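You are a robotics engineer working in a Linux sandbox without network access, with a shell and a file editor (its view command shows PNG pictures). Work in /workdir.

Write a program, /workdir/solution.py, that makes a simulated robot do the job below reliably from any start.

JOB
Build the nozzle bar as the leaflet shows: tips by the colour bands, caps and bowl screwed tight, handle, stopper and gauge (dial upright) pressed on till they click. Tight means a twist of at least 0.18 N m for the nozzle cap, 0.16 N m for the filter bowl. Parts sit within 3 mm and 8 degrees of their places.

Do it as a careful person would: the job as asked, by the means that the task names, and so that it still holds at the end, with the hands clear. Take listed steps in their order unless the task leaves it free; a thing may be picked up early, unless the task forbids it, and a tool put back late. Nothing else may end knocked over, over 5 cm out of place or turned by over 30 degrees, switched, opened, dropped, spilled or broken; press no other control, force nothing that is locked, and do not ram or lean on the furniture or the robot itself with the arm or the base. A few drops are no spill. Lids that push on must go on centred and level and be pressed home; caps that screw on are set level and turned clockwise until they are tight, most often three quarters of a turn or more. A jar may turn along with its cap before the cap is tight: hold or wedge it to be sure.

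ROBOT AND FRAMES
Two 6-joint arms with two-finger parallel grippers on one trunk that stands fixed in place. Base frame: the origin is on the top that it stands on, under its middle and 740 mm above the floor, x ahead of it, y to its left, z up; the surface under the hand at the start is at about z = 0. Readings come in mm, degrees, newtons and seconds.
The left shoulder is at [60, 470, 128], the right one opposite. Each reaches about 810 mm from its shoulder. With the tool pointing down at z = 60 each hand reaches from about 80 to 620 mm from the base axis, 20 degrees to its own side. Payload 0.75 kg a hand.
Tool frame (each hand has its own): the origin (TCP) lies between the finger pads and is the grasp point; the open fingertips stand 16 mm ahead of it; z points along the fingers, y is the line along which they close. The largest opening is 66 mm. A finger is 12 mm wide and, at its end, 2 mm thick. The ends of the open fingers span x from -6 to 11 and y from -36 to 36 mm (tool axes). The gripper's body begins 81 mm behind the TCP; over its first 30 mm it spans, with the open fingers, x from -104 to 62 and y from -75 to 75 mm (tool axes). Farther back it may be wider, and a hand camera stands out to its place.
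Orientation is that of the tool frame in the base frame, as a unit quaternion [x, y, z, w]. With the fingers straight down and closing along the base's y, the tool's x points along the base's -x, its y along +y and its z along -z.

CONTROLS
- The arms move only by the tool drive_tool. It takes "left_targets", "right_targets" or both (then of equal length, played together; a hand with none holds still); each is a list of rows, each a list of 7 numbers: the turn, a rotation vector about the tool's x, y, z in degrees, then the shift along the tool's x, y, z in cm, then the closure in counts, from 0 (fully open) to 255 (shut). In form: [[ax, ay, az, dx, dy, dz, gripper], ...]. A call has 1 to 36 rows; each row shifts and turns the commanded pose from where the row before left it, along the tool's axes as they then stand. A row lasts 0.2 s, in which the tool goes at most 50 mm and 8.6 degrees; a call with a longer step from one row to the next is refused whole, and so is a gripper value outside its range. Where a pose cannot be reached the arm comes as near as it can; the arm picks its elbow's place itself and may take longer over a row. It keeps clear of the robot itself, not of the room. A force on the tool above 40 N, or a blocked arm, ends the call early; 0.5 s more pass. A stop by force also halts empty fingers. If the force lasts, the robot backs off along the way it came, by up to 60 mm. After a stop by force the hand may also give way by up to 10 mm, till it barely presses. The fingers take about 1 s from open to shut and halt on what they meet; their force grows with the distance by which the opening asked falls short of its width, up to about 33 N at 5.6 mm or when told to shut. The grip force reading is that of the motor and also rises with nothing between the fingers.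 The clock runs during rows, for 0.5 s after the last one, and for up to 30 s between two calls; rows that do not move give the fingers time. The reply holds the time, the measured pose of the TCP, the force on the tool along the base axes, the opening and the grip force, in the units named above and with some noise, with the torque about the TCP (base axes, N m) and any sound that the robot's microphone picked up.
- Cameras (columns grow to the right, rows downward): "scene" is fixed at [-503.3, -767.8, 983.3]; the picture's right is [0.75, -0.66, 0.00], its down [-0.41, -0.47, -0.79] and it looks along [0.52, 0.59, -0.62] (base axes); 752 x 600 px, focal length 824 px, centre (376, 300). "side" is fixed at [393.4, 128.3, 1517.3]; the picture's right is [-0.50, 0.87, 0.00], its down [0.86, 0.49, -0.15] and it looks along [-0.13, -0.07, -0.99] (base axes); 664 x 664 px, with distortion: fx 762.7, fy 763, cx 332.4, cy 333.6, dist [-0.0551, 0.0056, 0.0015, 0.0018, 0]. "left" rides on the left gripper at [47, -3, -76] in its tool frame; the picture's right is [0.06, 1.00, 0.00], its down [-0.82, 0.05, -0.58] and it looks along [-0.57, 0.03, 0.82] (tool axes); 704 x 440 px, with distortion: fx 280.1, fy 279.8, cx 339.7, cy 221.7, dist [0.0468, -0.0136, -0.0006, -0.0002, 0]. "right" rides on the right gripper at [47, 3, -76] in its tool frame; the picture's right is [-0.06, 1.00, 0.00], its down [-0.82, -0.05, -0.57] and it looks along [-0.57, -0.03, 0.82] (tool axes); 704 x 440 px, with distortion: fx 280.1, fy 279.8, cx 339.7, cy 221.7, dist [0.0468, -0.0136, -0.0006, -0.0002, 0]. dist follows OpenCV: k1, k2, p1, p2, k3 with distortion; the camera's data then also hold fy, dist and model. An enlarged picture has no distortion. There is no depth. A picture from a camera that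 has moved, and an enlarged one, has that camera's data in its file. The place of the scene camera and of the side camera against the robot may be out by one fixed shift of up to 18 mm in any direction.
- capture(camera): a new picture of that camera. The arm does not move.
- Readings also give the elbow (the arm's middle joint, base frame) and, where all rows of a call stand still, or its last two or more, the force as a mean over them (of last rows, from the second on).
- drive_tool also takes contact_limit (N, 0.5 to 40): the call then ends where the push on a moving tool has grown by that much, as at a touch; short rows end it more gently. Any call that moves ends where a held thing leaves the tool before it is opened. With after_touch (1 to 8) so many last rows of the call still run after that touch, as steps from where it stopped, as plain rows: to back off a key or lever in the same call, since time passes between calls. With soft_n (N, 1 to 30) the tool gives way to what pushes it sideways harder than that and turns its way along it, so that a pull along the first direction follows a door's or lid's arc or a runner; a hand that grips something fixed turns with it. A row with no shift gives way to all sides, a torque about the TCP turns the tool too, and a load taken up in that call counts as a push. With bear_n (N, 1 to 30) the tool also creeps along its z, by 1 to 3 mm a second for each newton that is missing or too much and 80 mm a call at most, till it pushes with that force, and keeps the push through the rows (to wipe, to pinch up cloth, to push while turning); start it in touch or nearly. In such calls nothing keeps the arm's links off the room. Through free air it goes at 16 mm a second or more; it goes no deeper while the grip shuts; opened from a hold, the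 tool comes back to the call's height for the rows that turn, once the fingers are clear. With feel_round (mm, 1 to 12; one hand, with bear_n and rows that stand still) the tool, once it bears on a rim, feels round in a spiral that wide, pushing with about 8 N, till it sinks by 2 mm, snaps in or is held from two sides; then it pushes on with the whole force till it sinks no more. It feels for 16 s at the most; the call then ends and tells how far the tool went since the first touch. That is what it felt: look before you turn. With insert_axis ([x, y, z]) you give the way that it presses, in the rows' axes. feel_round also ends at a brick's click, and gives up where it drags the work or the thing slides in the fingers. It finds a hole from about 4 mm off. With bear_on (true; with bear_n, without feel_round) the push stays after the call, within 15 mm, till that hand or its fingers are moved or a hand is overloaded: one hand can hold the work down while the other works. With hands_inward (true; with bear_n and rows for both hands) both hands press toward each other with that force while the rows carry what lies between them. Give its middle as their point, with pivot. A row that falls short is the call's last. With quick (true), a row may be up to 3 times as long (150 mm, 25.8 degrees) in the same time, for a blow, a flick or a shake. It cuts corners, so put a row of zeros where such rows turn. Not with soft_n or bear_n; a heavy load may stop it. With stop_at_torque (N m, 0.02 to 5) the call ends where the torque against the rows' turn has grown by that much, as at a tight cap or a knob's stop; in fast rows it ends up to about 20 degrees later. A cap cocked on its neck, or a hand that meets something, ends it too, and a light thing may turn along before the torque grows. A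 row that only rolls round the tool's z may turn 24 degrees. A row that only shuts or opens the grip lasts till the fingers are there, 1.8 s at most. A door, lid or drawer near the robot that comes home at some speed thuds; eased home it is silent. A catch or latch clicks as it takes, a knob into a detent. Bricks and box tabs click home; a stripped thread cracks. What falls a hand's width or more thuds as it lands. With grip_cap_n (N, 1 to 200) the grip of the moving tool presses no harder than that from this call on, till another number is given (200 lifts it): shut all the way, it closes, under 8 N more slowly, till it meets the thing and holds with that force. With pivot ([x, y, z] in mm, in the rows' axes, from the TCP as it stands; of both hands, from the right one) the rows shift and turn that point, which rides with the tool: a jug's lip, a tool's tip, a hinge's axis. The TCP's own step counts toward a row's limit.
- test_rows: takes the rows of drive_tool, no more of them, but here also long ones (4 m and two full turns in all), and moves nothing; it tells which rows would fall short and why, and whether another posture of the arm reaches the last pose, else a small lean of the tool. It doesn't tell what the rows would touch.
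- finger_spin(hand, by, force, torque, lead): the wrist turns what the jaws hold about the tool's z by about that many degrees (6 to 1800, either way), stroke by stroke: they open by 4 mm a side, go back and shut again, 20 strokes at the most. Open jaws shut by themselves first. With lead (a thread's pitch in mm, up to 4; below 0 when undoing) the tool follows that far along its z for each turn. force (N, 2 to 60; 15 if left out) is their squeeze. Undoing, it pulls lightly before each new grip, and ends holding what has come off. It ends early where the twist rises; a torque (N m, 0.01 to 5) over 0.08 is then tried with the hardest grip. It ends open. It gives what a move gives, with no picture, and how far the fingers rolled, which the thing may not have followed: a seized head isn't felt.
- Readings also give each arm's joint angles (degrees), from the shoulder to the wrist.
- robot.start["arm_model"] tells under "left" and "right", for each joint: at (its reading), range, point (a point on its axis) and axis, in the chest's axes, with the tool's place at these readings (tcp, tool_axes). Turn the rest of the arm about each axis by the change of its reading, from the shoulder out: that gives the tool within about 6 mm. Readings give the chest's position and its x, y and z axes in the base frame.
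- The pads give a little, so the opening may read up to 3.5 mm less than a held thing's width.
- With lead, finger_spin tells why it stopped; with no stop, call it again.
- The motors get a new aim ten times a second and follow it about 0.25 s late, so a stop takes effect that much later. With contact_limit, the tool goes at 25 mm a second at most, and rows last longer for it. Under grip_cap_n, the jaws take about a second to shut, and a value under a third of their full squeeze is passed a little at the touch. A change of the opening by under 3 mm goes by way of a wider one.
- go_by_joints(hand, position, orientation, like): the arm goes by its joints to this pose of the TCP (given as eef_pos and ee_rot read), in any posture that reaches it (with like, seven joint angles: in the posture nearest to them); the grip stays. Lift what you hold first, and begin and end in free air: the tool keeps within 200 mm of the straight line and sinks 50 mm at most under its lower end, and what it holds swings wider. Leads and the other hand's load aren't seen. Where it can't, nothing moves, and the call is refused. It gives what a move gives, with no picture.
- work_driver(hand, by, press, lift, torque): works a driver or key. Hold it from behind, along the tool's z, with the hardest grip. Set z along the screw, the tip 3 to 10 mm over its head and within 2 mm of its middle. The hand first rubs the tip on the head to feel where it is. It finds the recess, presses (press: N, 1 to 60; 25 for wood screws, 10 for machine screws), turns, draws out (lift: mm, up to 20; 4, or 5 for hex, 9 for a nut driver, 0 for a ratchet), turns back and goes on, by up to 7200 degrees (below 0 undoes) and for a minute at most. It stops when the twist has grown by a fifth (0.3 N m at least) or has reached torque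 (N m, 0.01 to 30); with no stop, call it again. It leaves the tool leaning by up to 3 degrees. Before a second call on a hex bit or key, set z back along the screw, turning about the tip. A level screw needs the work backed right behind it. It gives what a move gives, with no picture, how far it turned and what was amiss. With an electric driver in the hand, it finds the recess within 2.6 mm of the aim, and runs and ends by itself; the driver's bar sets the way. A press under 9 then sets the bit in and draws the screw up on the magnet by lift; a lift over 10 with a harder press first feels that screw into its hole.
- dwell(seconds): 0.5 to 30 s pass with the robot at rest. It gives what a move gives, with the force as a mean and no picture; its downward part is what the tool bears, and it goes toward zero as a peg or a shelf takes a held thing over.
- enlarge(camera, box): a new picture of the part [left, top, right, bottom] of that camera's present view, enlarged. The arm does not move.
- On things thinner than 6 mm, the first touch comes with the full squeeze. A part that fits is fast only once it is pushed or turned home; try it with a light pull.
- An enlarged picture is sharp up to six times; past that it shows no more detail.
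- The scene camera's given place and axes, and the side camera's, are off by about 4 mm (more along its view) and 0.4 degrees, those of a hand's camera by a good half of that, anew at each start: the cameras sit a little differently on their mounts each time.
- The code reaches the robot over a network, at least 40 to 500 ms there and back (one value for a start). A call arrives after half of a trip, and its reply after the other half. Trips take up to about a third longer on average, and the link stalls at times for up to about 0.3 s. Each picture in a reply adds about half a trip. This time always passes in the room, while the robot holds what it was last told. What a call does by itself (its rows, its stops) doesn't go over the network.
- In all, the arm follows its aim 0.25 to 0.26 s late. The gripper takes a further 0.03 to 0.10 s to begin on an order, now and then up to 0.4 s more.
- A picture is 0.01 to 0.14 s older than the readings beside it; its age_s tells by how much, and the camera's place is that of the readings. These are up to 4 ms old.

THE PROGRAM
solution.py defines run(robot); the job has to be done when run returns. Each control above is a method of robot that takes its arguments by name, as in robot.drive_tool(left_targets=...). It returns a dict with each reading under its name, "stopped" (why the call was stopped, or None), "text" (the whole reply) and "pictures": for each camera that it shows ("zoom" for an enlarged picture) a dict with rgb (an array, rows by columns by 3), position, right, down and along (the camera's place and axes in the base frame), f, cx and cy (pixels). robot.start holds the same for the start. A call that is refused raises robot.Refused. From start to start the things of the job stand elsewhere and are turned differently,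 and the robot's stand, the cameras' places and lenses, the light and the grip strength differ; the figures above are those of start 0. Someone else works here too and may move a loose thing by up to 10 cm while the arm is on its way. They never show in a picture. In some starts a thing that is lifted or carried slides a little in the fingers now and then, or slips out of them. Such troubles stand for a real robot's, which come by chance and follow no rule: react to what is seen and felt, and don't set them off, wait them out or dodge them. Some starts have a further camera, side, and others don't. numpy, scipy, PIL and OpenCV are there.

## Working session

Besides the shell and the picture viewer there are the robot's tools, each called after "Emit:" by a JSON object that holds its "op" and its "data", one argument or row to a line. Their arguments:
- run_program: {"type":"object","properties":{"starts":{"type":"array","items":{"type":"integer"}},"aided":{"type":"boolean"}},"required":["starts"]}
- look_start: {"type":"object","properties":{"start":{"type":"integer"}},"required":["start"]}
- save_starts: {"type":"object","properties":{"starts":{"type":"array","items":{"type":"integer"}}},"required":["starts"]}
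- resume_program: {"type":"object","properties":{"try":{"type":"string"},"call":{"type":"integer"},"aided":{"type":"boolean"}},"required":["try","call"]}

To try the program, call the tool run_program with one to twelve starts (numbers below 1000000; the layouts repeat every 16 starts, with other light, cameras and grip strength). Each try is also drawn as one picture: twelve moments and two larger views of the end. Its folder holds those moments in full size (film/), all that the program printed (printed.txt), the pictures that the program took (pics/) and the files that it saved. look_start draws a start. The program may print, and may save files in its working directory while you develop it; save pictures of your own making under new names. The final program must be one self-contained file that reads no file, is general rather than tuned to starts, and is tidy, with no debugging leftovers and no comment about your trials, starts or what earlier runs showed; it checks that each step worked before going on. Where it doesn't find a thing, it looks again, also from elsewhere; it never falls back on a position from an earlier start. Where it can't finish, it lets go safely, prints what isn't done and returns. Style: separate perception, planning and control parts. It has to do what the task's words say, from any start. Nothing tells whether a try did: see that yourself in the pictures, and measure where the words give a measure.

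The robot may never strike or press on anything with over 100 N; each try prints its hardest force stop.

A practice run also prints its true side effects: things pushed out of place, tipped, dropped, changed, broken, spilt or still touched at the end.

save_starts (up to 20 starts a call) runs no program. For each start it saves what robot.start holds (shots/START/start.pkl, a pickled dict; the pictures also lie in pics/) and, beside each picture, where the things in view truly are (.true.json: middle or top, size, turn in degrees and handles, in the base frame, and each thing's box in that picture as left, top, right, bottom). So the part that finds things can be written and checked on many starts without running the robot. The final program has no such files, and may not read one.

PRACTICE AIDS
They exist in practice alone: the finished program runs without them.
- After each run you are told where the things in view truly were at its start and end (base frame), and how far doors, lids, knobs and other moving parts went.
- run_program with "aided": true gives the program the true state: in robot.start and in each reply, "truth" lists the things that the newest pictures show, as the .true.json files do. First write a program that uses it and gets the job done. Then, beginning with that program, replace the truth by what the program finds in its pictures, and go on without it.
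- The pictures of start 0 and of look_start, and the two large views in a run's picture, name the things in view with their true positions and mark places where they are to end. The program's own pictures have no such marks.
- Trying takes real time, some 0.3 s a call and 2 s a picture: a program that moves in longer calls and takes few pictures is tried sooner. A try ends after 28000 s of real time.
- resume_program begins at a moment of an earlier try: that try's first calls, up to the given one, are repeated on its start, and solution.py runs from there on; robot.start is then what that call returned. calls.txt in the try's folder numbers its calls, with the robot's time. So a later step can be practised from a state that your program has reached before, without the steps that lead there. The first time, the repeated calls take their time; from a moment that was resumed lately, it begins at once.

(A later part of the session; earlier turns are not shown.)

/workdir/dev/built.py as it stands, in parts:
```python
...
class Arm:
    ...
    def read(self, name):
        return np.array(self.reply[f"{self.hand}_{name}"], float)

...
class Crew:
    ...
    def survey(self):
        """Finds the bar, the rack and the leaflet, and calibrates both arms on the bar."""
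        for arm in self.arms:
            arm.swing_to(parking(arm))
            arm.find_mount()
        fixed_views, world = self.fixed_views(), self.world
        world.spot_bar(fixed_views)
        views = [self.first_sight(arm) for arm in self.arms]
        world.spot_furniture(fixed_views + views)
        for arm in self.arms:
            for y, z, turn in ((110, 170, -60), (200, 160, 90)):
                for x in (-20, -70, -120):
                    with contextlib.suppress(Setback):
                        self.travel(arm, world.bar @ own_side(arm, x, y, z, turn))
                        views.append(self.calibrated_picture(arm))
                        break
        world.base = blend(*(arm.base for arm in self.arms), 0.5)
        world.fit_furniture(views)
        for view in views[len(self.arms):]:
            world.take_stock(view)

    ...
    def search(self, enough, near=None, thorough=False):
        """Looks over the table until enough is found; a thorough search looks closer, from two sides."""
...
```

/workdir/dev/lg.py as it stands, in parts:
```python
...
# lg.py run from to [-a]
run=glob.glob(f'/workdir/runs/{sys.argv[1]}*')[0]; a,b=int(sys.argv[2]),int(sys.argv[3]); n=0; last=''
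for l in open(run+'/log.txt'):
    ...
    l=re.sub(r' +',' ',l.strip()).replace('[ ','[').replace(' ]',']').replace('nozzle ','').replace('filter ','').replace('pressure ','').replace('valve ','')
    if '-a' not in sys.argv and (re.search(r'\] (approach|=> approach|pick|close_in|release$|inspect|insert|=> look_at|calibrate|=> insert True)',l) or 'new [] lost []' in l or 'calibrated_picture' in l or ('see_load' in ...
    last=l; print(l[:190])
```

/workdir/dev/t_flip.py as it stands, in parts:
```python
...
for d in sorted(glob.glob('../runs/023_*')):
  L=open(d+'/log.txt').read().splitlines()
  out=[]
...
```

Emit:
{"op": "run_program", "data": {
  "starts": [59,61,54]
}}

```text
start 59: the program ran to its end; ended at 596 s after 299 calls; force stops 0; side effects: none; picture: runs/026_start59/film.png
truly, at the start (base frame, mm): strainer middle [165.0, 277.0, 16.0], turned -146.0 degrees; strainer middle [462.0, -157.0, 16.0], turned -76.0 degrees; strainer middle [155.0, -246.0, 16.0], turned -144.0 degrees; strainer middle [110.0, -113.0, 16.0], turned 20.0 degrees; blue nozzle tip middle [348.0, 132.0, 13.0], turned -72.0 degrees; blue nozzle tip middle [236.0, -186.0, 13.0], turned -67.0 degrees; yellow nozzle tip middle [248.0, 87.0, 8.0], turned -143.0 degrees; yellow nozzle tip middle [347.0, -120.0, 13.0], turned -137.0 degrees; filter screen middle [454.0, -49.0, 29.0], turned -5.0 degrees; nozzle cap middle [280.0, 258.0, 12.0], turned 147.0 degrees; nozzle cap middle [188.0, 341.0, 12.0], turned -142.0 degrees; nozzle cap middle [426.0, -358.0, 12.0], turned -178.0 degrees; nozzle cap middle [396.0, -477.0, 12.0], turned 13.0 degrees; filter bowl middle [404.0, 341.0, 30.0], turned -95.0 degrees; valve handle middle [617.0, -357.0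, 8.0], turned 75.0 degrees; pressure gauge middle [229.0, -29.0, 20.0], turned 178.0 degrees
truly, at the end (base frame, mm): strainer middle [420.0, -21.0, 70.0], turned -126.0 degrees; strainer middle [420.0, -89.0, 70.0], turned -79.0 degrees; strainer middle [155.0, -246.0, 16.0], turned -144.0 degrees; strainer middle [110.0, -113.0, 16.0], turned 20.0 degrees; blue nozzle tip middle [348.0, 132.0, 13.0], turned -72.0 degrees; blue nozzle tip middle [236.0, -186.0, 13.0], turned -67.0 degrees; yellow nozzle tip middle [421.0, -21.0, 93.0], turned -24.0 degrees; yellow nozzle tip middle [420.0, -89.0, 93.0], turned 171.0 degrees; filter screen middle [454.0, -49.0, 29.0], turned -5.0 degrees; nozzle cap middle [280.0, 258.0, 12.0], turned 147.0 degrees; nozzle cap middle [188.0, 341.0, 12.0], turned -142.0 degrees; nozzle cap middle [426.0, -358.0, 12.0], turned -178.0 degrees; nozzle cap middle [396.0, -477.0, 12.0], turned 13.0 degrees; filter bowl middle [404.0, 341.0, 30.0], turned -95.0 degrees; valve handle middle [420.0, 115.0, 72.0], turned 90.0 degrees; pressure gauge middle [420.0, -230.0, 74.0], turned -90.0 degrees
05:19:59 real 513 cpu 69 {'drive_tool': '202 331s sim 595', 'enlarge': '63 72s sim 0', 'capture': '34 41s sim 0'} yellow tip 2: the yellow tip isn't where it was | The nozzle bar is built.

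start 61: the program ran to its end; ended at 2357 s after 919 calls; force stops 0; side effects: none; picture: runs/026_start61/film.png
truly, at the start (base frame, mm): strainer middle [267.0, 152.0, 16.0], turned 179.0 degrees; strainer middle [214.0, 405.0, 16.0], turned 87.0 degrees; strainer middle [141.0, -360.0, 16.0], turned 146.0 degrees; strainer middle [294.0, 89.0, 16.0], turned 146.0 degrees; blue nozzle tip middle [231.0, 226.0, 13.0], turned 165.0 degrees; blue nozzle tip middle [133.0, -137.0, 13.0], turned -107.0 degrees; yellow nozzle tip middle [138.0, 162.0, 8.0], turned -41.0 degrees; yellow nozzle tip middle [245.0, -33.0, 13.0], turned -55.0 degrees; filter screen middle [379.0, 421.0, 29.0], turned 25.0 degrees; nozzle cap middle [186.0, 335.0, 12.0], turned -122.0 degrees; nozzle cap middle [383.0, 303.0, 12.0], turned -93.0 degrees; nozzle cap middle [187.0, -256.0, 12.0], turned 88.0 degrees; nozzle cap middle [55.0, -262.0, 12.0], turned -87.0 degrees; filter bowl middle [507.0, 320.0, 30.0], turned -101.0 degrees; valve handle middle [299.0, -376.0, 8.0], turned 15.0 degrees; pressure gauge middle [125.0, 75.0, 20.0], turned -156.0 degrees
truly, at the end (base frame, mm): strainer middle [320.0, 80.0, 70.0], turned -162.0 degrees; strainer middle [214.0, 405.0, 16.0], turned 87.0 degrees; strainer middle [141.0, -360.0, 16.0], turned 146.0 degrees; strainer middle [320.0, 10.0, 70.0], turned 152.0 degrees; blue nozzle tip middle [231.0, 226.0, 13.0], turned 165.0 degrees; blue nozzle tip middle [133.0, -137.0, 13.0], turned -107.0 degrees; yellow nozzle tip middle [320.0, 80.0, 93.0], turned -40.0 degrees; yellow nozzle tip middle [314.0, -105.0, 9.0], turned 8.0 degrees; filter screen middle [379.0, 421.0, 29.0], turned 25.0 degrees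; nozzle cap middle [186.0, 335.0, 12.0], turned -122.0 degrees; nozzle cap middle [383.0, 303.0, 12.0], turned -93.0 degrees; nozzle cap middle [187.0, -256.0, 12.0], turned 88.0 degrees; nozzle cap middle [55.0, -262.0, 12.0], turned -87.0 degrees; filter bowl middle [507.0, 320.0, 30.0], turned -101.0 degrees; valve handle middle [320.0, 215.0, 72.0], turned 90.0 degrees; pressure gauge middle [320.0, -130.0, 74.0], turned -90.0 degrees
05:19:59 real 1860 cpu 241 {'drive_tool': '579 1306s sim 2357', 'enlarge': '66 58s sim 0', 'capture': '270 253s sim 0', 'test_rows': '4 2s sim 0'} llow tip 3: no way to grip the yellow tip | yellow tip 3: no way to grip the yellow tip | yellow tip 3: no way to grip the yellow tip | yellow tip 3: no way to grip the yellow tip | yellow tip 3: no way to grip the yellow tip | yellow tip 3: no way to grip the yellow tip | yellow tip 3: no way to grip the yellow tip | yellow tip 3: no way to grip the yellow tip | yellow tip 3: no way to grip the yellow tip | yellow tip 3: no way to grip the yellow tip | yellow tip 3: no way to grip the yellow tip | yellow tip 3: no way to grip the yellow tip | yellow tip 3: no way to grip the yellow tip | yellow tip 3: no way to grip the yellow tip | yellow tip 3: no way to grip the yellow tip | yellow tip 3: no way to grip the yellow tip | yellow tip 3: no way to grip the yellow tip | yellow tip 3: no way to grip the yellow tip | valve handle: the valve handle isn't where it was | Not done: yellow tip 3

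start 54: the program ran to its end; ended at 884 s after 517 calls; force stops 0; side effects: none; picture: runs/026_start54/film.png
truly, at the start (base frame, mm): strainer middle [323.0, 277.0, 16.0], turned 109.0 degrees; strainer middle [560.0, 167.0, 16.0], turned 87.0 degrees; strainer middle [357.0, -162.0, 16.0], turned 179.0 degrees; strainer middle [232.0, -243.0, 16.0], turned 95.0 degrees; blue nozzle tip middle [196.0, 182.0, 13.0], turned 125.0 degrees; blue nozzle tip middle [222.0, -158.0, 13.0], turned 49.0 degrees; yellow nozzle tip middle [295.0, 105.0, 25.0], turned -90.0 degrees; yellow nozzle tip middle [238.0, -95.0, 13.0], turned -11.0 degrees; filter screen middle [422.0, 385.0, 29.0], turned 97.0 degrees; nozzle cap middle [498.0, 157.0, 12.0], turned 166.0 degrees; nozzle cap middle [494.0, 271.0, 12.0], turned 69.0 degrees; nozzle cap middle [264.0, -331.0, 12.0], turned -101.0 degrees; nozzle cap middle [173.0, -337.0, 12.0], turned 140.0 degrees; filter bowl middle [497.0, 352.0, 30.0], turned -100.0 degrees; valve handle middle [347.0, -407.0, 8.0], turned -116.0 degrees; pressure gauge middle [210.0, 60.0, 20.0], turned 10.0 degrees
truly, at the end (base frame, mm): strainer middle [323.0, 277.0, 16.0], turned 109.0 degrees; strainer middle [421.0, 29.0, 70.0], turned 90.0 degrees; strainer middle [421.0, -40.0, 70.0], turned 140.0 degrees; strainer middle [232.0, -243.0, 16.0], turned 95.0 degrees; blue nozzle tip middle [196.0, 182.0, 13.0], turned 125.0 degrees; blue nozzle tip middle [222.0, -158.0, 13.0], turned 49.0 degrees; yellow nozzle tip middle [421.0, 29.0, 93.0], turned -54.0 degrees; yellow nozzle tip middle [421.0, -40.0, 93.0], turned -70.0 degrees; filter screen middle [422.0, 385.0, 29.0], turned 97.0 degrees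; nozzle cap middle [498.0, 157.0, 12.0], turned 166.0 degrees; nozzle cap middle [494.0, 271.0, 12.0], turned 69.0 degrees; nozzle cap middle [264.0, -331.0, 12.0], turned -101.0 degrees; nozzle cap middle [173.0, -337.0, 12.0], turned 140.0 degrees; filter bowl middle [497.0, 352.0, 30.0], turned -100.0 degrees; valve handle middle [420.0, 165.0, 72.0], turned -91.0 degrees; pressure gauge middle [420.0, -180.0, 74.0], turned -90.0 degrees
05:19:59 real 873 cpu 130 {'drive_tool': '348 566s sim 884', 'enlarge': '92 91s sim 0', 'capture': '76 85s sim 0', 'test_rows': '1 0s sim 0'} stopper: the stopper isn't in its socket | stopper: no way to grip the stopper | The nozzle bar is built.
```

```bash
cd /workdir/dev && cat > tr.py <<'EOF'
import sys,glob,re
# tr.py run 'step name' first last : the log of some tries of a step, abridged
run=glob.glob(f'/workdir/runs/{sys.argv[1]}*')[0]; L=open(run+'/log.txt').read().splitlines()
i=[k for k,l in enumerate(L) if 'ADVANCE' in l]+[len(L)]
mine=[n for n,k in enumerate(i[:-1]) if sys.argv[2] in L[k]]
for n in mine[int(sys.argv[3])-1:int(sys.argv[4])]:
  for l in L[i[n]:i[n+1]]:
    l=re.sub(r' +',' ',l.strip()).replace('[ ','[').replace(' ]',']').replace('nozzle ','').replace('filter ','').replace('pressure ','').replace('valve ','')
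    if re.search(r'\] (approach|=> approach|pick|close_in|release$|inspect|insert|=> look_at|calibrate|=> insert True)',l) or 'new [] lost []' in l or 'calibrated_picture' in l or re.search(r'fit \d+_see_load',l) and '-a' not in sys.argv or re.search(r'move \w+ \[290',l): continue
    print(re.sub(r'^\[(\d+) \d+\]',r'\1',l)[:170])
EOF
python3 tr.py '026*61' 'yellow tip 3' 1 3 | head -90
```

```text
139 ==== ADVANCE yellow tip 3 try 1
139 choose_grasp G(left lean0 w13 o28 c0.0)
139 move left [241.5 -32.2 79.8] t180.0 y170.7 None
142 fit 156_fit_about score 0.78 n 317 chg [-1.5 -0. -0.1 -0.3 0.1 -0.2]
143 SAID enlarge: 2.03 times; it has an f, cx and cy of its own
143 examine 157 yellow tip@[240.4 -33.9 0.] t0.3 y0.0 moved [0.1 -0.1 0.2]
143 choose_grasp G(left lean0 w13 o28 c0.0)
146 SAID enlarge: 2.03 times; it has an f, cx and cy of its own
146 fit 158_pinpoint score 0.43 n 204 chg [-0.2 0.4 0.1 0.1 0.2 -0.1]
147 settle miss [0.6 -0.3 0.6] F [-1.5 -1.8 0.]
150 settle miss [-0.5 0. 0.2] F [1.2 -4. -0.7]
150 reach_down True miss [-0.5 0. 0.2] F [1.2 -4. -0.7]
151 grip F [0.4 -3.3 -0.7] z 30.5 open 10.8
151 => close_in yellow tip@[240.2 -33.6 0.2] t0.1 y-0.1
153 SAID enlarge: 2.03 times; it has an f, cx and cy of its own
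153 fit 159_pivoted score 0.36 n 154 chg [-0.2 -0.1 0.3 -0.7 0.6 -0.1]
153 fit 160_pivoted score 0.37 n 155 chg [-0.2 -0.2 0.2 -1.1 0.8 -0.3]
153 see_load hold [2.6 -0.1 30.] t179.2 y170.4
153 choose_placing P(True [315. 10. 80.] t0.0 y9.5 c0.0)
153 move left [317.6 9.7 134.] t179.2 y179.9 yellow tip@[2.6 -0.1 30.] t179.2 y170.4
154 SAID drive_tool: heard: thud
154 SAID drive_tool: stopped in row 17 (left hand): the held thing left the tool; the commanded pose is now the measured one
yellow tip 3: stopped in row 17 (left hand): the held thing left the tool; the commanded pose is now the measured one
154 recover yellow tip 3
156 => release yellow tip@[315.2 11.3 105.7] t0.2 y9.3
156 revisit strainer 3 strainer@[315. 10. 53.8] t0.6 y-1.8
156 move left [323.8 10. 131.] t180.0 y180.0 None
159 SAID enlarge: 2.03 times; it has an f, cx and cy of its own
159 fit 161_inspect score 0.53 n 885 chg [0.1 0.5 0.2 -0. -0.1 0.]
159 fit 162_inspect score 0.35 n 154 chg [0.2 0.1 -0.1 -0.2 0.2 0.]
159 fit 163_inspect score 0.36 n 155 chg [0.2 0.4 0.3 -0.3 -0.1 0.]
159 revisit yellow tip 3 yellow tip@[315.2 11.3 105.7] t0.2 y9.3
159 move left [323.8 10. 150.] t180.0 y180.0 None
161 SAID enlarge: 2.03 times; it has an f, cx and cy of its own
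161 fit 164_inspect score 0.53 n 836 chg [0.3 0.6 0. -0. -0. 0.]
161 fit 165_inspect score 0.00 n 177 chg [0.1 0.2 0.6 -0. -0. -0.]
161 fit 166_inspect score 0.01 n 228 chg [-0. -0.6 -0. 0.1 0. 0.]
161 look_at [315.3 11.3 0.] 170
161 move left [292.8 11.3 170.] t180.0 y180.0 None
163 ==== ADVANCE yellow tip 3 try 2
163 look_at [330. 200. 0.] 200 None
163 move left [345. 226. 200.] t180.0 y60.0 None
165 fit 171_fit_about score 0.69 n 459 chg [-1.6 0.8 -0.4 -0.1 -0. -0.2]
165 stock 170 1.3s 13 new ['cap@[181.8 -257.6 -0.3] t0.1 y0.0', 'cap@[49.5 -262.4 0.4] t0.1 y-0.0'] lost []
165 look_at [330. -200. 0.] 200 None
166 move right [345. -226. 200.] t180.0 y-60.0 None
168 fit 174_fit_about score 0.75 n 440 chg [-3.2 3.2 1.2 0.2 0. -0.3]
168 stock 173 0.8s 14 new ['strainer@[132.8 -359.6 0.3] t0.2 y0.0'] lost []
168 look_at [130. 200. 0.] 200 None
169 move left [115. 226. 200.] t180.0 y120.0 None
171 fit 177_fit_about score 0.78 n 561 chg [2.9 -3.8 1.2 -0.4 -0. 0.1]
171 look_at [130. -200. 0.] 200 None
172 move right [115. -226. 200.] t180.0 y-120.0 None
174 fit 180_fit_about score 0.88 n 504 chg [0.3 2.1 -1.1 0.1 -0. 0.1]
174 look_at [530. 200. 0.] 200 None
175 move left [459.8 239.9 185.4] t165.0 y150.0 None
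177 look_at [330. 470. 0.] 200 None
177 move left [300. 470. 200.] t180.0 y180.0 None
179 look_at [330. -470. 0.] 200 None
180 move right [300. -470. 200.] t180.0 y180.0 None
182 look_at [130. 470. 0.] 200 None
183 move left [156. 455. 200.] t180.0 y-30.0 None
185 look_at [530. 470. 0.] 200 None
185 move left [556. 455. 200.] t180.0 y-30.0 None
187 stock 190 0.9s 15 new ['cap@[702.2 652.9 16.4] t90.5 y90.3'] lost []
187 look_at [130. -470. 0.] 200 None
187 look_at [530. -470. 0.] 200 None
188 move right [500. -470. 200.] t180.0 y180.0 None
190 look_at [340. 0. 0.] 150 [1. 0. 0.]
190 move right [348.8 -15.2 150.] t180.0 y-60.0 None
192 fit 195_fit_about score 0.69 n 460 chg [-2. 1.6 0.8 0. -0.1 0.]
192 look_at [200. 0. 0.] 150 [1. 0. 0.]
192 move right [217.5 -0. 150.] t180.0 y-0.0 None
194 fit 198_fit_about score 0.71 n 664 chg [-2.1 0.6 -0.6 -0.3 0.1 0.1]
194 look_at [340. 180. 0.] 150 [1. 0. 0.]
195 move left [357.5 180. 150.] t180.0 y-0.0 None
197 fit 201_fit_about score 0.60 n 302 chg [-1.5 1.5 0. -0. -0.1 0.]
197 look_at [340. -180. 0.] 150 [1. 0. 0.]
198 move right [357.5 -180. 150.] t180.0 y-0.0 None
200 fit 204_fit_about score 0.69 n 208 chg [-1. 2.1 0.4 0. -0. -0.3]
200 look_at [200. 180. 0.] 150 [1. 0. 0.]
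201 move left [217.5 180. 150.] t180.0 y-0.0 None
203 fit 207_fit_about score 0.65 n 530 chg [-1.8 0.8 0.8 -0.2 0.1 0.1]
203 look_at [200. -180. 0.] 150 [1. 0. 0.]
204 move right [217.5 -180. 150.] t180.0 y-0.0 None
206 fit 210_fit_about score 0.75 n 418 chg [-1.8 1.5 -1.3 0.1 0.1 -0.1]
206 look_at [480. 180. 0.] 150 [1. 0. 0.]
207 move left [448.1 219.1 142.4] t165.0 y89.1 None
209 look_at [60. 0. 0.] 150 [1. 0. 0.]
209 move left [74.3 30.4 147.2] t165.0 y-29.1 NoneException ignored on flushing sys.stdout:
BrokenPipeError: [Errno 32] Broken pipe
```

```bash
cd /workdir && wc src/* && cat src/00_head* src/10_geometry* src/20_solids* src/30_models*
```

```text
    19     83    584 src/00_head.py
   103    314   2417 src/10_geometry.py
   164   1096   8471 src/20_solids.py
   167   1198   8574 src/30_models.py
   259   1559  13139 src/40_fit.py
   106    622   5208 src/50_survey.py
   207   1327  11213 src/55_parts.py
   102    623   5402 src/57_world.py
    61    419   3207 src/60_linkage.py
   394   2722  21064 src/65_planner.py
   274   1411  12917 src/70_arm.py
   156    705   6757 src/75_crew.py
    66    303   2894 src/78_turner.py
   367   1715  16852 src/80_fitter.py
   126    543   5510 src/90_job.py
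  2571  14640 124209 total
"""Builds the nozzle bar with two arms, guided by fixed cameras and hand cameras.

Parts of this file: geometry, models of the things, perception, planning, control, the job.
Lengths are in mm, angles in radians unless a name says otherwise; poses are 4 x 4 matrices.
"""
import contextlib
import copy
import functools
import itertools
import re
from dataclasses import dataclass

import cv2
import numpy as np
from scipy.optimize import linear_sum_assignment
from scipy.spatial import ConvexHull
from scipy.spatial.distance import cdist
from scipy.spatial.transform import Rotation


# ======================================================================================
# Geometry
# ======================================================================================

DEG = np.pi / 180
EX, EY, EZ = np.eye(3)


def unit(v):
    return v / np.maximum(np.linalg.norm(v, axis=-1, keepdims=True), 1e-12)


def wrap(angle, period=2 * np.pi):
    return (angle + period / 2) % period - period / 2


def angle_between(a, b):
    return np.arctan2(np.linalg.norm(np.cross(a, b)), a @ b)


def heading(v):
    return np.arctan2(v[1], v[0])


def rot(vector):
    return cv2.Rodrigues(np.asarray(vector, float))[0]


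def rotvec(R):
    return Rotation.from_matrix(R).as_rotvec()


def swing(a, b):
    """The least rotation that takes direction a to direction b."""
    return rot(unit(np.cross(a, b)) * angle_between(a, b))


def frame(t=(0, 0, 0), R=None):
    T = np.eye(4)
    T[:3, 3] = t
    if R is not None:
        T[:3, :3] = R
    return T


def inverse(T):
    return frame(-T[:3, :3].T @ T[:3, 3], T[:3, :3].T)


def carry(T, points):
    return np.asarray(points, float) @ T[:3, :3].T + T[:3, 3]


def nudge(d):
    """The pose of a small change: a shift, then a rotation vector."""
    return frame(d[:3], rot(d[3:]))


def change(A, B):
    """The small change, in A's axes, that takes pose A to pose B."""
    D = inverse(A) @ B
    return np.r_[D[:3, 3], rotvec(D[:3, :3])]


def blend(A, B, share):
    return A @ nudge(change(A, B) * share)


def lifted(T, height):
    return frame((0, 0, height)) @ T


def backed(T, distance):
    return T @ frame((0, 0, -distance))


def tilt(T):
    return angle_between(T[:3, 2], EZ)


def upright(T):
    return frame(T[:3, 3], swing(T[:3, 2], EZ) @ T[:3, :3])


def adjoint(T):
    """Takes a small change in a child's axes to its parent's; T is the child's pose."""
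    R, (x, y, z) = T[:3, :3], T[:3, 3]
    lever = np.array([[0, -z, y], [z, 0, -x], [-y, x, 0]])
    return np.block([[R, lever @ R], [np.zeros((3, 3)), R]])


def spread(shift, turn_deg):
    """A covariance of small changes, from standard deviations."""
    return np.diag(np.r_[np.broadcast_to(shift, 3), np.broadcast_to(turn_deg, 3) * DEG] ** 2)


def spread_at(T, axes, shift, turn_deg):
    """The covariance of changes to pose T, from standard deviations in other axes."""
    lever = adjoint(inverse(T) @ axes)
    return lever @ spread(shift, turn_deg) @ lever.T


# ======================================================================================
# Solids and their paints
# ======================================================================================

# The colours of a face that looks up and of an upright one, in a picture balanced on the table.
PAINTS = {
    "table": ((135, 180, 140), (135, 180, 140)), "grey": ((154, 162, 161), (112, 124, 115)),
    "steel": ((185, 195, 188), (110, 120, 108)), "hole": ((50, 50, 54), (30, 32, 33)),
    "blue": ((48, 100, 180), (12, 72, 138)), "yellow": ((230, 192, 55), (190, 152, 6)),
    "red": ((228, 58, 45), (140, 35, 15)), "green": ((50, 168, 75), (5, 92, 28)),
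    "black": ((48, 49, 48), (16, 26, 18)), "dark": ((8, 16, 9), (3, 9, 4)),
    "white": ((250, 252, 242), (185, 195, 175)), "orange": ((250, 130, 45), (190, 100, 15)),
    "brass": ((160, 125, 10), (110, 95, 6)), "mesh": ((110, 130, 112), (68, 95, 70)),
    "glass": ((132, 162, 178), (105, 138, 138)), "finger": ((36, 42, 32), (26, 32, 22)),
    "plug": ((245, 248, 235), (140, 150, 128)), "pocket": ((115, 110, 95), (115, 110, 95)),
    "bore": ((85, 12, 4), (85, 12, 4)),
}
PAINT = {name: number for number, name in enumerate(PAINTS)}
PALETTE = np.array(list(PAINTS.values()), float)
TABLE_COLOUR = PALETTE[PAINT["table"], 0]


class Lathe:
    """A solid of revolution. Its profile runs from the foot's middle, round the outside, to the
    top's middle, as (radius, height, paint of the face that ends there)."""

    def __init__(self, *profile, at=None):
        self.at = np.eye(4) if at is None else at
        self.r, self.z = np.array([corner[:2] for corner in profile], float).T
        self.paint = np.array([PAINT[corner[2]] for corner in profile[1:]])
        self.slant = unit(np.c_[np.diff(self.z), -np.diff(self.r)])
        self.middle = np.array([0, 0, (self.z.min() + self.z.max()) / 2])
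        self.reach = np.hypot(self.r, self.z - self.middle[2]).max()
        self.sides = ConvexHull(np.c_[np.r_[self.r, -self.r], np.r_[self.z, self.z]]).equations
        self.corners = np.array([(r * np.cos(a), r * np.sin(a), z) for r, z in zip(self.r, self.z) if r > 0
                                 for a in np.arange(8) * np.pi / 4])

    def distance(self, points):
        """How far points lie outside the solid's hull."""
        flat = np.c_[np.hypot(points[:, 0], points[:, 1]), points[:, 2]]
        return (flat @ self.sides[:, :2].T + self.sides[:, 2]).max(1)

    def hit(self, eye, rays):
        """Where rays from the eye first meet the solid: distance, normal and paint."""
        r0, z0, dr, dz = self.r[:-1], self.z[:-1], np.diff(self.r), np.diff(self.z)
        flat = np.abs(dz) < 1e-6
        slope = dr / np.where(flat, 1, dz)
        dx, dy, up = rays[:, :1], rays[:, 1:2], rays[:, 2:]
        at_eye = r0 + slope * (eye[2] - z0)
        a = dx * dx + dy * dy - (slope * up) ** 2
        b = eye[0] * dx + eye[1] * dy - at_eye * slope * up
        with np.errstate(invalid="ignore", divide="ignore"):
            root = np.sqrt(b * b - a * (eye[0] ** 2 + eye[1] ** 2 - at_eye ** 2))
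            t = np.where(flat, (z0 - eye[2]) / up, (-b - np.sign(dz) * root) / a)
            radius = np.hypot(eye[0] + t * dx, eye[1] + t * dy)
            share = np.where(flat, (radius - r0) / dr, (eye[2] + t * up - z0) / dz)
            t = np.where((share >= 0) & (share <= 1) & (t > 0), t, np.inf)
        face = t.argmin(1)
        t = t[np.arange(len(t)), face]
        outward = unit(eye[:2] + np.minimum(t, 1e6)[:, None] * rays[:, :2])
        return t, np.c_[outward * self.slant[face, :1], self.slant[face, 1]], self.paint[face]

    def edges(self, eye, spacing):
        """Points and directions along its rims and along its outline as seen from the eye."""
        points, directions = [], []
        for r, z in zip(self.r, self.z):
            if r > 0:
                angle = np.linspace(0, 2 * np.pi, int(2 * np.pi * r / spacing) + 8, endpoint=False)
                ring = np.c_[np.cos(angle), np.sin(angle), 0 * angle]
                points.append(ring * r + z * EZ)
                directions.append(np.cross(EZ, ring))
        for k, (outward, upward) in enumerate(self.slant):
            if outward > 0.3:
                lean = self.r[k] - upward / outward * (eye[2] - self.z[k])
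                half = np.arccos(np.clip(lean / (np.hypot(*eye[:2]) + 1e-9), -1, 1))
                for angle in (heading(eye) - half, heading(eye) + half):
                    side = np.array([np.cos(angle), np.sin(angle), 0])
                    ends = np.outer(self.r[k:k + 2], side) + np.outer(self.z[k:k + 2], EZ)
                    points.append(points_along(*ends, spacing))
                    directions.append(np.tile(unit(ends[1] - ends[0]), (len(points[-1]), 1)))
        return np.vstack(points), np.vstack(directions)


class Block:
    """The convex solid spanned by some corners."""

    def __init__(self, corners, paint):
        self.at = np.eye(4)
        self.corners = np.array(corners, float)
        self.paint = PAINT[paint]
        hull = ConvexHull(self.corners)
        self.planes = hull.equations[np.unique(hull.equations.round(4), axis=0, return_index=True)[1]]
        self.ridges = [
            (self.corners[np.delete(hull.simplices[a], k)], hull.equations[[a, b]])
            for a, neighbours in enumerate(hull.neighbors) for k, b in enumerate(neighbours)
            if a < b and hull.equations[a, :3] @ hull.equations[b, :3] < 0.9999]
        self.middle = self.corners.mean(0)
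        self.reach = np.linalg.norm(self.corners - self.middle, axis=1).max()

    def distance(self, points):
        return (points @ self.planes[:, :3].T + self.planes[:, 3]).max(1)

    def hit(self, eye, rays):
        speed = rays @ self.planes[:, :3].T
        speed[speed == 0] = 1e-12
        t = -(self.planes[:, :3] @ eye + self.planes[:, 3]) / speed
        entry = np.where(speed < 0, t, -np.inf)
        first, last = entry.max(1), np.where(speed > 0, t, np.inf).min(1)
        return (np.where((first <= last) & (first > 0), first, np.inf),
                self.planes[entry.argmax(1), :3], np.full(len(rays), self.paint))

    def edges(self, eye, spacing):
        points, directions = [np.zeros((0, 3))], [np.zeros((0, 3))]
        for ends, planes in self.ridges:
            facing = (planes[:, :3] @ eye + planes[:, 3] > 0).sum()
            if facing == 1 or facing == 2 and planes[0, :3] @ planes[1, :3] < 0.5:
                points.append(points_along(*ends, spacing))
                directions.append(np.tile(unit(ends[1] - ends[0]), (len(points[-1]), 1)))
        return np.vstack(points), np.vstack(directions)


def points_along(a, b, spacing):
    count = int(np.linalg.norm(b - a) / spacing + 0.5001)
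    return a + np.outer((np.arange(count) + 0.5) / max(count, 1), b - a)


def box(xs, ys, zs, paint):
    return Block(list(itertools.product(xs, ys, zs)), paint)


def rounded_beam(half_width, ys, zs, radius, paint):
    """A beam along y whose long edges are rounded."""
    arc = [(np.cos(a), np.sin(a)) for a in np.linspace(0, np.pi / 2, 4)]
    return Block([(side * (half_width - radius + radius * c), y, z + way * radius * (s - 1))
                  for side in (-1, 1) for y in ys for way, z in zip((-1, 1), zs) for c, s in arc], paint)


def placed(solids, T):
    """Solids with their poses, when their model stands at T."""
    return [(solid, T @ solid.at) for solid in solids]


def distance_to(scene, points):
    """How far points lie from the nearest of some placed solids."""
    return np.min([solid.distance(carry(inverse(T), points)) for solid, T in scene], 0)


def cast(scene, eye, rays):
    """What unit rays from the eye first meet among placed solids: distance, normal, paint and
    the solid's number."""
    distance, normal = np.full(len(rays), 1e6), np.tile(EZ, (len(rays), 1))
    paint, which = np.full(len(rays), PAINT["table"]), np.full(len(rays), -1)
    for number, (solid, T) in enumerate(scene):
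        R = T[:3, :3]
        to_middle = R @ solid.middle + T[:3, 3] - eye
        near = np.flatnonzero(to_middle @ to_middle - (rays @ to_middle) ** 2 < solid.reach ** 2)
        if len(near):
            t, n, p = solid.hit((eye - T[:3, 3]) @ R, rays[near] @ R)
            nearer = t < distance[near]
            at = near[nearer]
            distance[at], normal[at], paint[at], which[at] = t[nearer], n[nearer] @ R.T, p[nearer], number
    return distance, normal, paint, which


# ======================================================================================
# Models of the things
# ======================================================================================

# The bar's axes: origin on the table under its middle, y along it to the filter, z up.
BAR_TOP = 50.0
NECK_YS, NECK_TOP = (105.0, 35.0, -35.0, -105.0), 78.0
FILTER_Y, FILTER_TOP = 245.0, 70.0
STEM_Y, STEM_FOOT, STEM_TOP = 170.0, 64.0, 78.5
GAUGE_Y, STOPPER_Y, PORT_TOP = -175.0, -240.0, 66.7
BRACKET_YS = (-207.4, 205.0)


def bar_solids(bands):
    """The bare bar with these colours of the bands."""
    def post(y, *profile):
        return Lathe(*profile, at=frame((0, y, 0)))

    top = BAR_TOP
    solids = [
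        rounded_beam(16.1, (-263.4, 277.5), (top - 30.5, top), 4, "grey"),
        post(FILTER_Y, (0, 30), (26, 30, "grey"), (26, 56, "grey"), (19.9, 56, "grey"),
             (19.9, FILTER_TOP - 1.2, "grey"), (19, FILTER_TOP - 0.2, "grey"), (13, FILTER_TOP - 0.2, "grey"),
             (13, 56, "hole"), (0, 56, "hole")),
        post(STEM_Y, (0, top), (13, top, "grey"), (13, STEM_FOOT, "grey"), (4, STEM_FOOT, "grey"),
             (4, STEM_TOP - 1, "steel"), (3, STEM_TOP, "steel"), (0, STEM_TOP, "steel")),
        Lathe((0, 277.5), (7.8, 277.5, "brass"), (7.8, 309, "brass"), (0, 309, "brass"),
              at=frame((0, 0, 35), rot(-EX * np.pi / 2)))]
    for y, (half, *zs) in itertools.product(BRACKET_YS, ((39, 0, 4), (17.5, 4, top - 30.6))):
        solids.append(box((-half, half), (y - 11, y + 11), zs, "grey"))
    for y, colour in zip(NECK_YS, bands):
        solids.append(rounded_beam(16.15, (y - 14.6, y + 14.6), (top - 30.55, top + 0.05), 4, colour))
        solids.append(post(y, (0, top), (10.8, top, "grey"), (10.8, NECK_TOP - 1, "grey"),
                           (10.1, NECK_TOP - 0.3, "grey"), (7.5, NECK_TOP - 0.3, "grey"),
                           (7.5, top + 1, "hole"), (0, top + 1, "hole")))
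    for y, radius, bore, colour in ((GAUGE_Y, 9, 4.3, "blue"), (STOPPER_Y, 11, 6.3, "red")):
        solids.append(post(y, (0, top), (radius, top, "grey"), (radius, PORT_TOP - 2.8, "grey"),
                           (radius, PORT_TOP, colour), (bore, PORT_TOP, colour), (bore, top + 1, "hole"),
                           (0, top + 1, "hole")))
    return solids


# The rack's axes: origin on the table under its middle, y along it as on the bar.
RACK_HALF, RACK_TOP, STOPPER_POCKET_Y = (22.5, 245.5), 18.0, -55.0
POCKETS = {225: 7.4, 185: 7.4, 145: 5.4, 105: 5.4, 65: 5.4, 5: 4.4, -55: 6.4, -95: 5.4, -135: 5.4, -175: 7.4, -215: 7.4}
RACK = [box((-RACK_HALF[0], RACK_HALF[0]), (-RACK_HALF[1], RACK_HALF[1]), (0, RACK_TOP), "white"),
        *[Lathe((0, 0), (radius, 0, "pocket"), (radius, 0.1, "pocket"), (0, 0.1, "pocket"), at=frame((0, y, RACK_TOP)))
          for y, radius in POCKETS.items()]]

# The leaflet's axes: origin at the middle of its lower edge, y along that, leaning toward x.
LEAFLET_HALF, LEAFLET_LENGTH = 212.0, 305.0
LEAFLET_UP = np.array([np.sin(30 * DEG), 0, np.cos(30 * DEG)])
LEAFLET = [Block([corner + y * EY for corner in (0 * EX, LEAFLET_UP * LEAFLET_LENGTH, 200 * EX)
                  for y in (-LEAFLET_HALF, LEAFLET_HALF)], "white")]


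def pillar(radius, height, at):
    return Lathe((0, 0), (radius, 0, "finger"), (radius, height, "finger"), (0, height, "finger"), at=at)


# The robot's trunk and the pedestals of its arms, in its base frame.
ARM_FEET = ((60, 470, 0), (60, -470, 0))
ROBOT = [pillar(48, 30, frame()), pillar(38, 105, frame()),
         pillar(26, 700, frame((0, 0, 90), rot(-EY * 19 * DEG))),
         *[pillar(radius, height, frame(foot)) for foot in ARM_FEET for radius, height in ((104, 22), (62, 165))]]


def finger_solids(opening, *sections):
    """Both fingers in the tool's axes; a section is (z, least and most x, least and most y)."""
    return [Block([(x, side * (opening / 2 + y), z) for z, xs, ys in pair for x in xs for y in ys], "finger")
            for side in (-1, 1) for pair in zip(sections, sections[1:])]


FULL_OPENING = 66.0
FINGER_TIP = (14.2, (-0.55, 9.4), (-0.4, 1.3))
FINGER_OUTLINE = (FINGER_TIP, (-26.8, (-15.8, 11.7), (3.8, 35.6)))
FINGER_BULK = (FINGER_TIP, (-27, (-16, 18), (3.5, 20)), (-64, (-34, 34), (5, 27)))
# The pads reach beyond what shows of the fingers.
PAD_END, PAD_XS = 16.7, (-5.5, 10.0)


@dataclass(eq=False)
class Kind:
    """A kind of part. Its axes: origin at the middle of its foot, z up when it is in place."""
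    name: str
    paint: str  # by which it is spotted
    solids: list
    tilts: tuple  # at which it can rest on the table, in degrees about its y
    width: float  # between the fingers
    pinch: float  # the height on its axis at which it is gripped
    pad: tuple  # where that point lies in the tool's axes
    turns: int = 0  # how many ways round are right for it; 0 for any
    pocket: float = 6.0  # the height of its foot when it stands in the rack
    slack: float = 0.25  # how far its true outline may be from the model's
    deepest: float = -np.inf  # the height on its axis above which the fingers clear a flange

    def __post_init__(self):
        self.corners = np.vstack([solid.corners for solid in self.solids])
        self.height = self.corners[:, 2].max()
        self.middle = self.height / 2 * EZ
        self.reach = np.linalg.norm(self.corners - self.middle, axis=1).max()

    def resting(self, tilt_deg, turn):
        """A pose in which it rests on the table with its middle over the origin."""
        R = rot(EZ * turn) @ rot(EY * tilt_deg * DEG)
        return frame((*-(R @ self.middle)[:2], -(self.corners @ R[2]).min()), R)


def nozzle_tip(paint):
    return Kind(f"{paint} tip", paint, [Lathe(
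        (0, 0), (5, 0, paint), (5, 6, paint), (9.9, 6, paint), (9.9, 8.8, paint), (6.7, 8.8, paint),
        (6.6, 19.5, paint), (4.15, 25, paint), (1.1, 25, paint), (0, 25, "hole"))],
        tilts=(0, 105, 51), width=13.3, pinch=17.5, pad=(2.5, 0, 12.5), pocket=12, deepest=10.6)


TIPS = {paint: nozzle_tip(paint) for paint in ("blue", "yellow", "red")}
STRAINER = Kind("strainer", "green", [Lathe(
    (0, 0), (6.2, 0, "mesh"), (6.9, 0.7, "mesh"), (6.9, 24, "mesh"), (9.8, 24, "green"), (9.8, 32, "green"),
    (5.4, 32, "green"), (5.4, 24, "green"), (0, 24, "grey"))],
    tilts=(0, 84, 180), width=19.6, pinch=28, pad=(2.5, 0, 11.2))
CAP = Kind("nozzle cap", "black", [Lathe(
    (0, 20), (11.3, 20, "dark"), (11.3, 0, "dark"), (15.6, 0, "black"), (15.6, 22.6, "black"),
    (14.2, 24, "black"), (7, 24, "black"), (7, 20, "dark"), (0, 20, "dark"))],
    tilts=(0, 90, 180), width=32, pinch=14, pad=(0.5, 0, 8.2), slack=0.5)
SCREEN = Kind("filter screen", "orange", [Lathe(
    (0, 0), (10.5, 0, "orange"), (12, 1.5, "orange"), (12, 5, "orange"), (12, 53, "mesh"),
    (12, 56.5, "orange"), (10.5, 58, "orange"), (0, 58, "orange"))],
    tilts=(0, 90), width=24, pinch=47, pad=(1.5, 0, 7.2))
BOWL = Kind("filter bowl", "glass", [Lathe((0, 0), (24.6, 0, "glass"), (24.6, 60, "glass"), (0, 60, "glass"))],
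            tilts=(0, 90), width=49.3, pinch=45, pad=(0.5, 0, 5.2), slack=0.5)
HANDLE = Kind("valve handle", "red", [
    Lathe((0, 13), (4.3, 13, "bore"), (4.3, 0, "bore"), (11, 0, "red"), (11, 16, "red"), (0, 16, "red")),
    *[rounded_beam(5.3, ys, (0.3, 15.9), 1.5, "red") for ys in ((-27.5, -8), (8, 27.5))]],
    tilts=(0, 90, 180), width=22, pinch=9, pad=(2, 0, 9.7), turns=2)
GAUGE = Kind("pressure gauge", "black", [Lathe(
    (0, 0), (3.3, 0, "brass"), (4, 0.7, "brass"), (4, 12, "brass"), (7, 12, "brass"), (7, 22, "brass"),
    (22, 22, "black"), (22, 40, "black"), (19.6, 40, "black"), (0, 40, "white"))],
    tilts=(0, 50, 90, 180), width=44, pinch=31, pad=(1.5, 0, 7.2), turns=1)
STOPPER = Kind("stopper", "white", [Lathe(
    (0, 0), (5, 0, "plug"), (6, 1, "plug"), (6, 12, "plug"), (9.5, 12, "plug"), (9.5, 26, "plug"),
    (7.5, 28, "plug"), (0, 28, "plug"))],
    tilts=(0, 90, 180), width=19, pinch=22, pad=(2, 0, 9.2))
STOPPER_POCKET = frame((0, STOPPER_POCKET_Y, STOPPER.pocket))
KINDS = [STRAINER, *TIPS.values(), CAP, SCREEN, BOWL, HANDLE, GAUGE, STOPPER]
HANDLE_SPAN = 55.0


@dataclass(eq=False)
class Part:
    kind: Kind
    pose: np.ndarray
    seen_from: float = np.inf  # the distance of the nearest camera that has seen it there
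    dial_read: bool = False

    @property
    def turn_known(self):
        return self.kind is not GAUGE or self.dial_read

    @property
    def middle(self):
        return carry(self.pose, self.kind.middle)

    @property
    def solids(self):
        return placed(self.kind.solids, self.pose)
```

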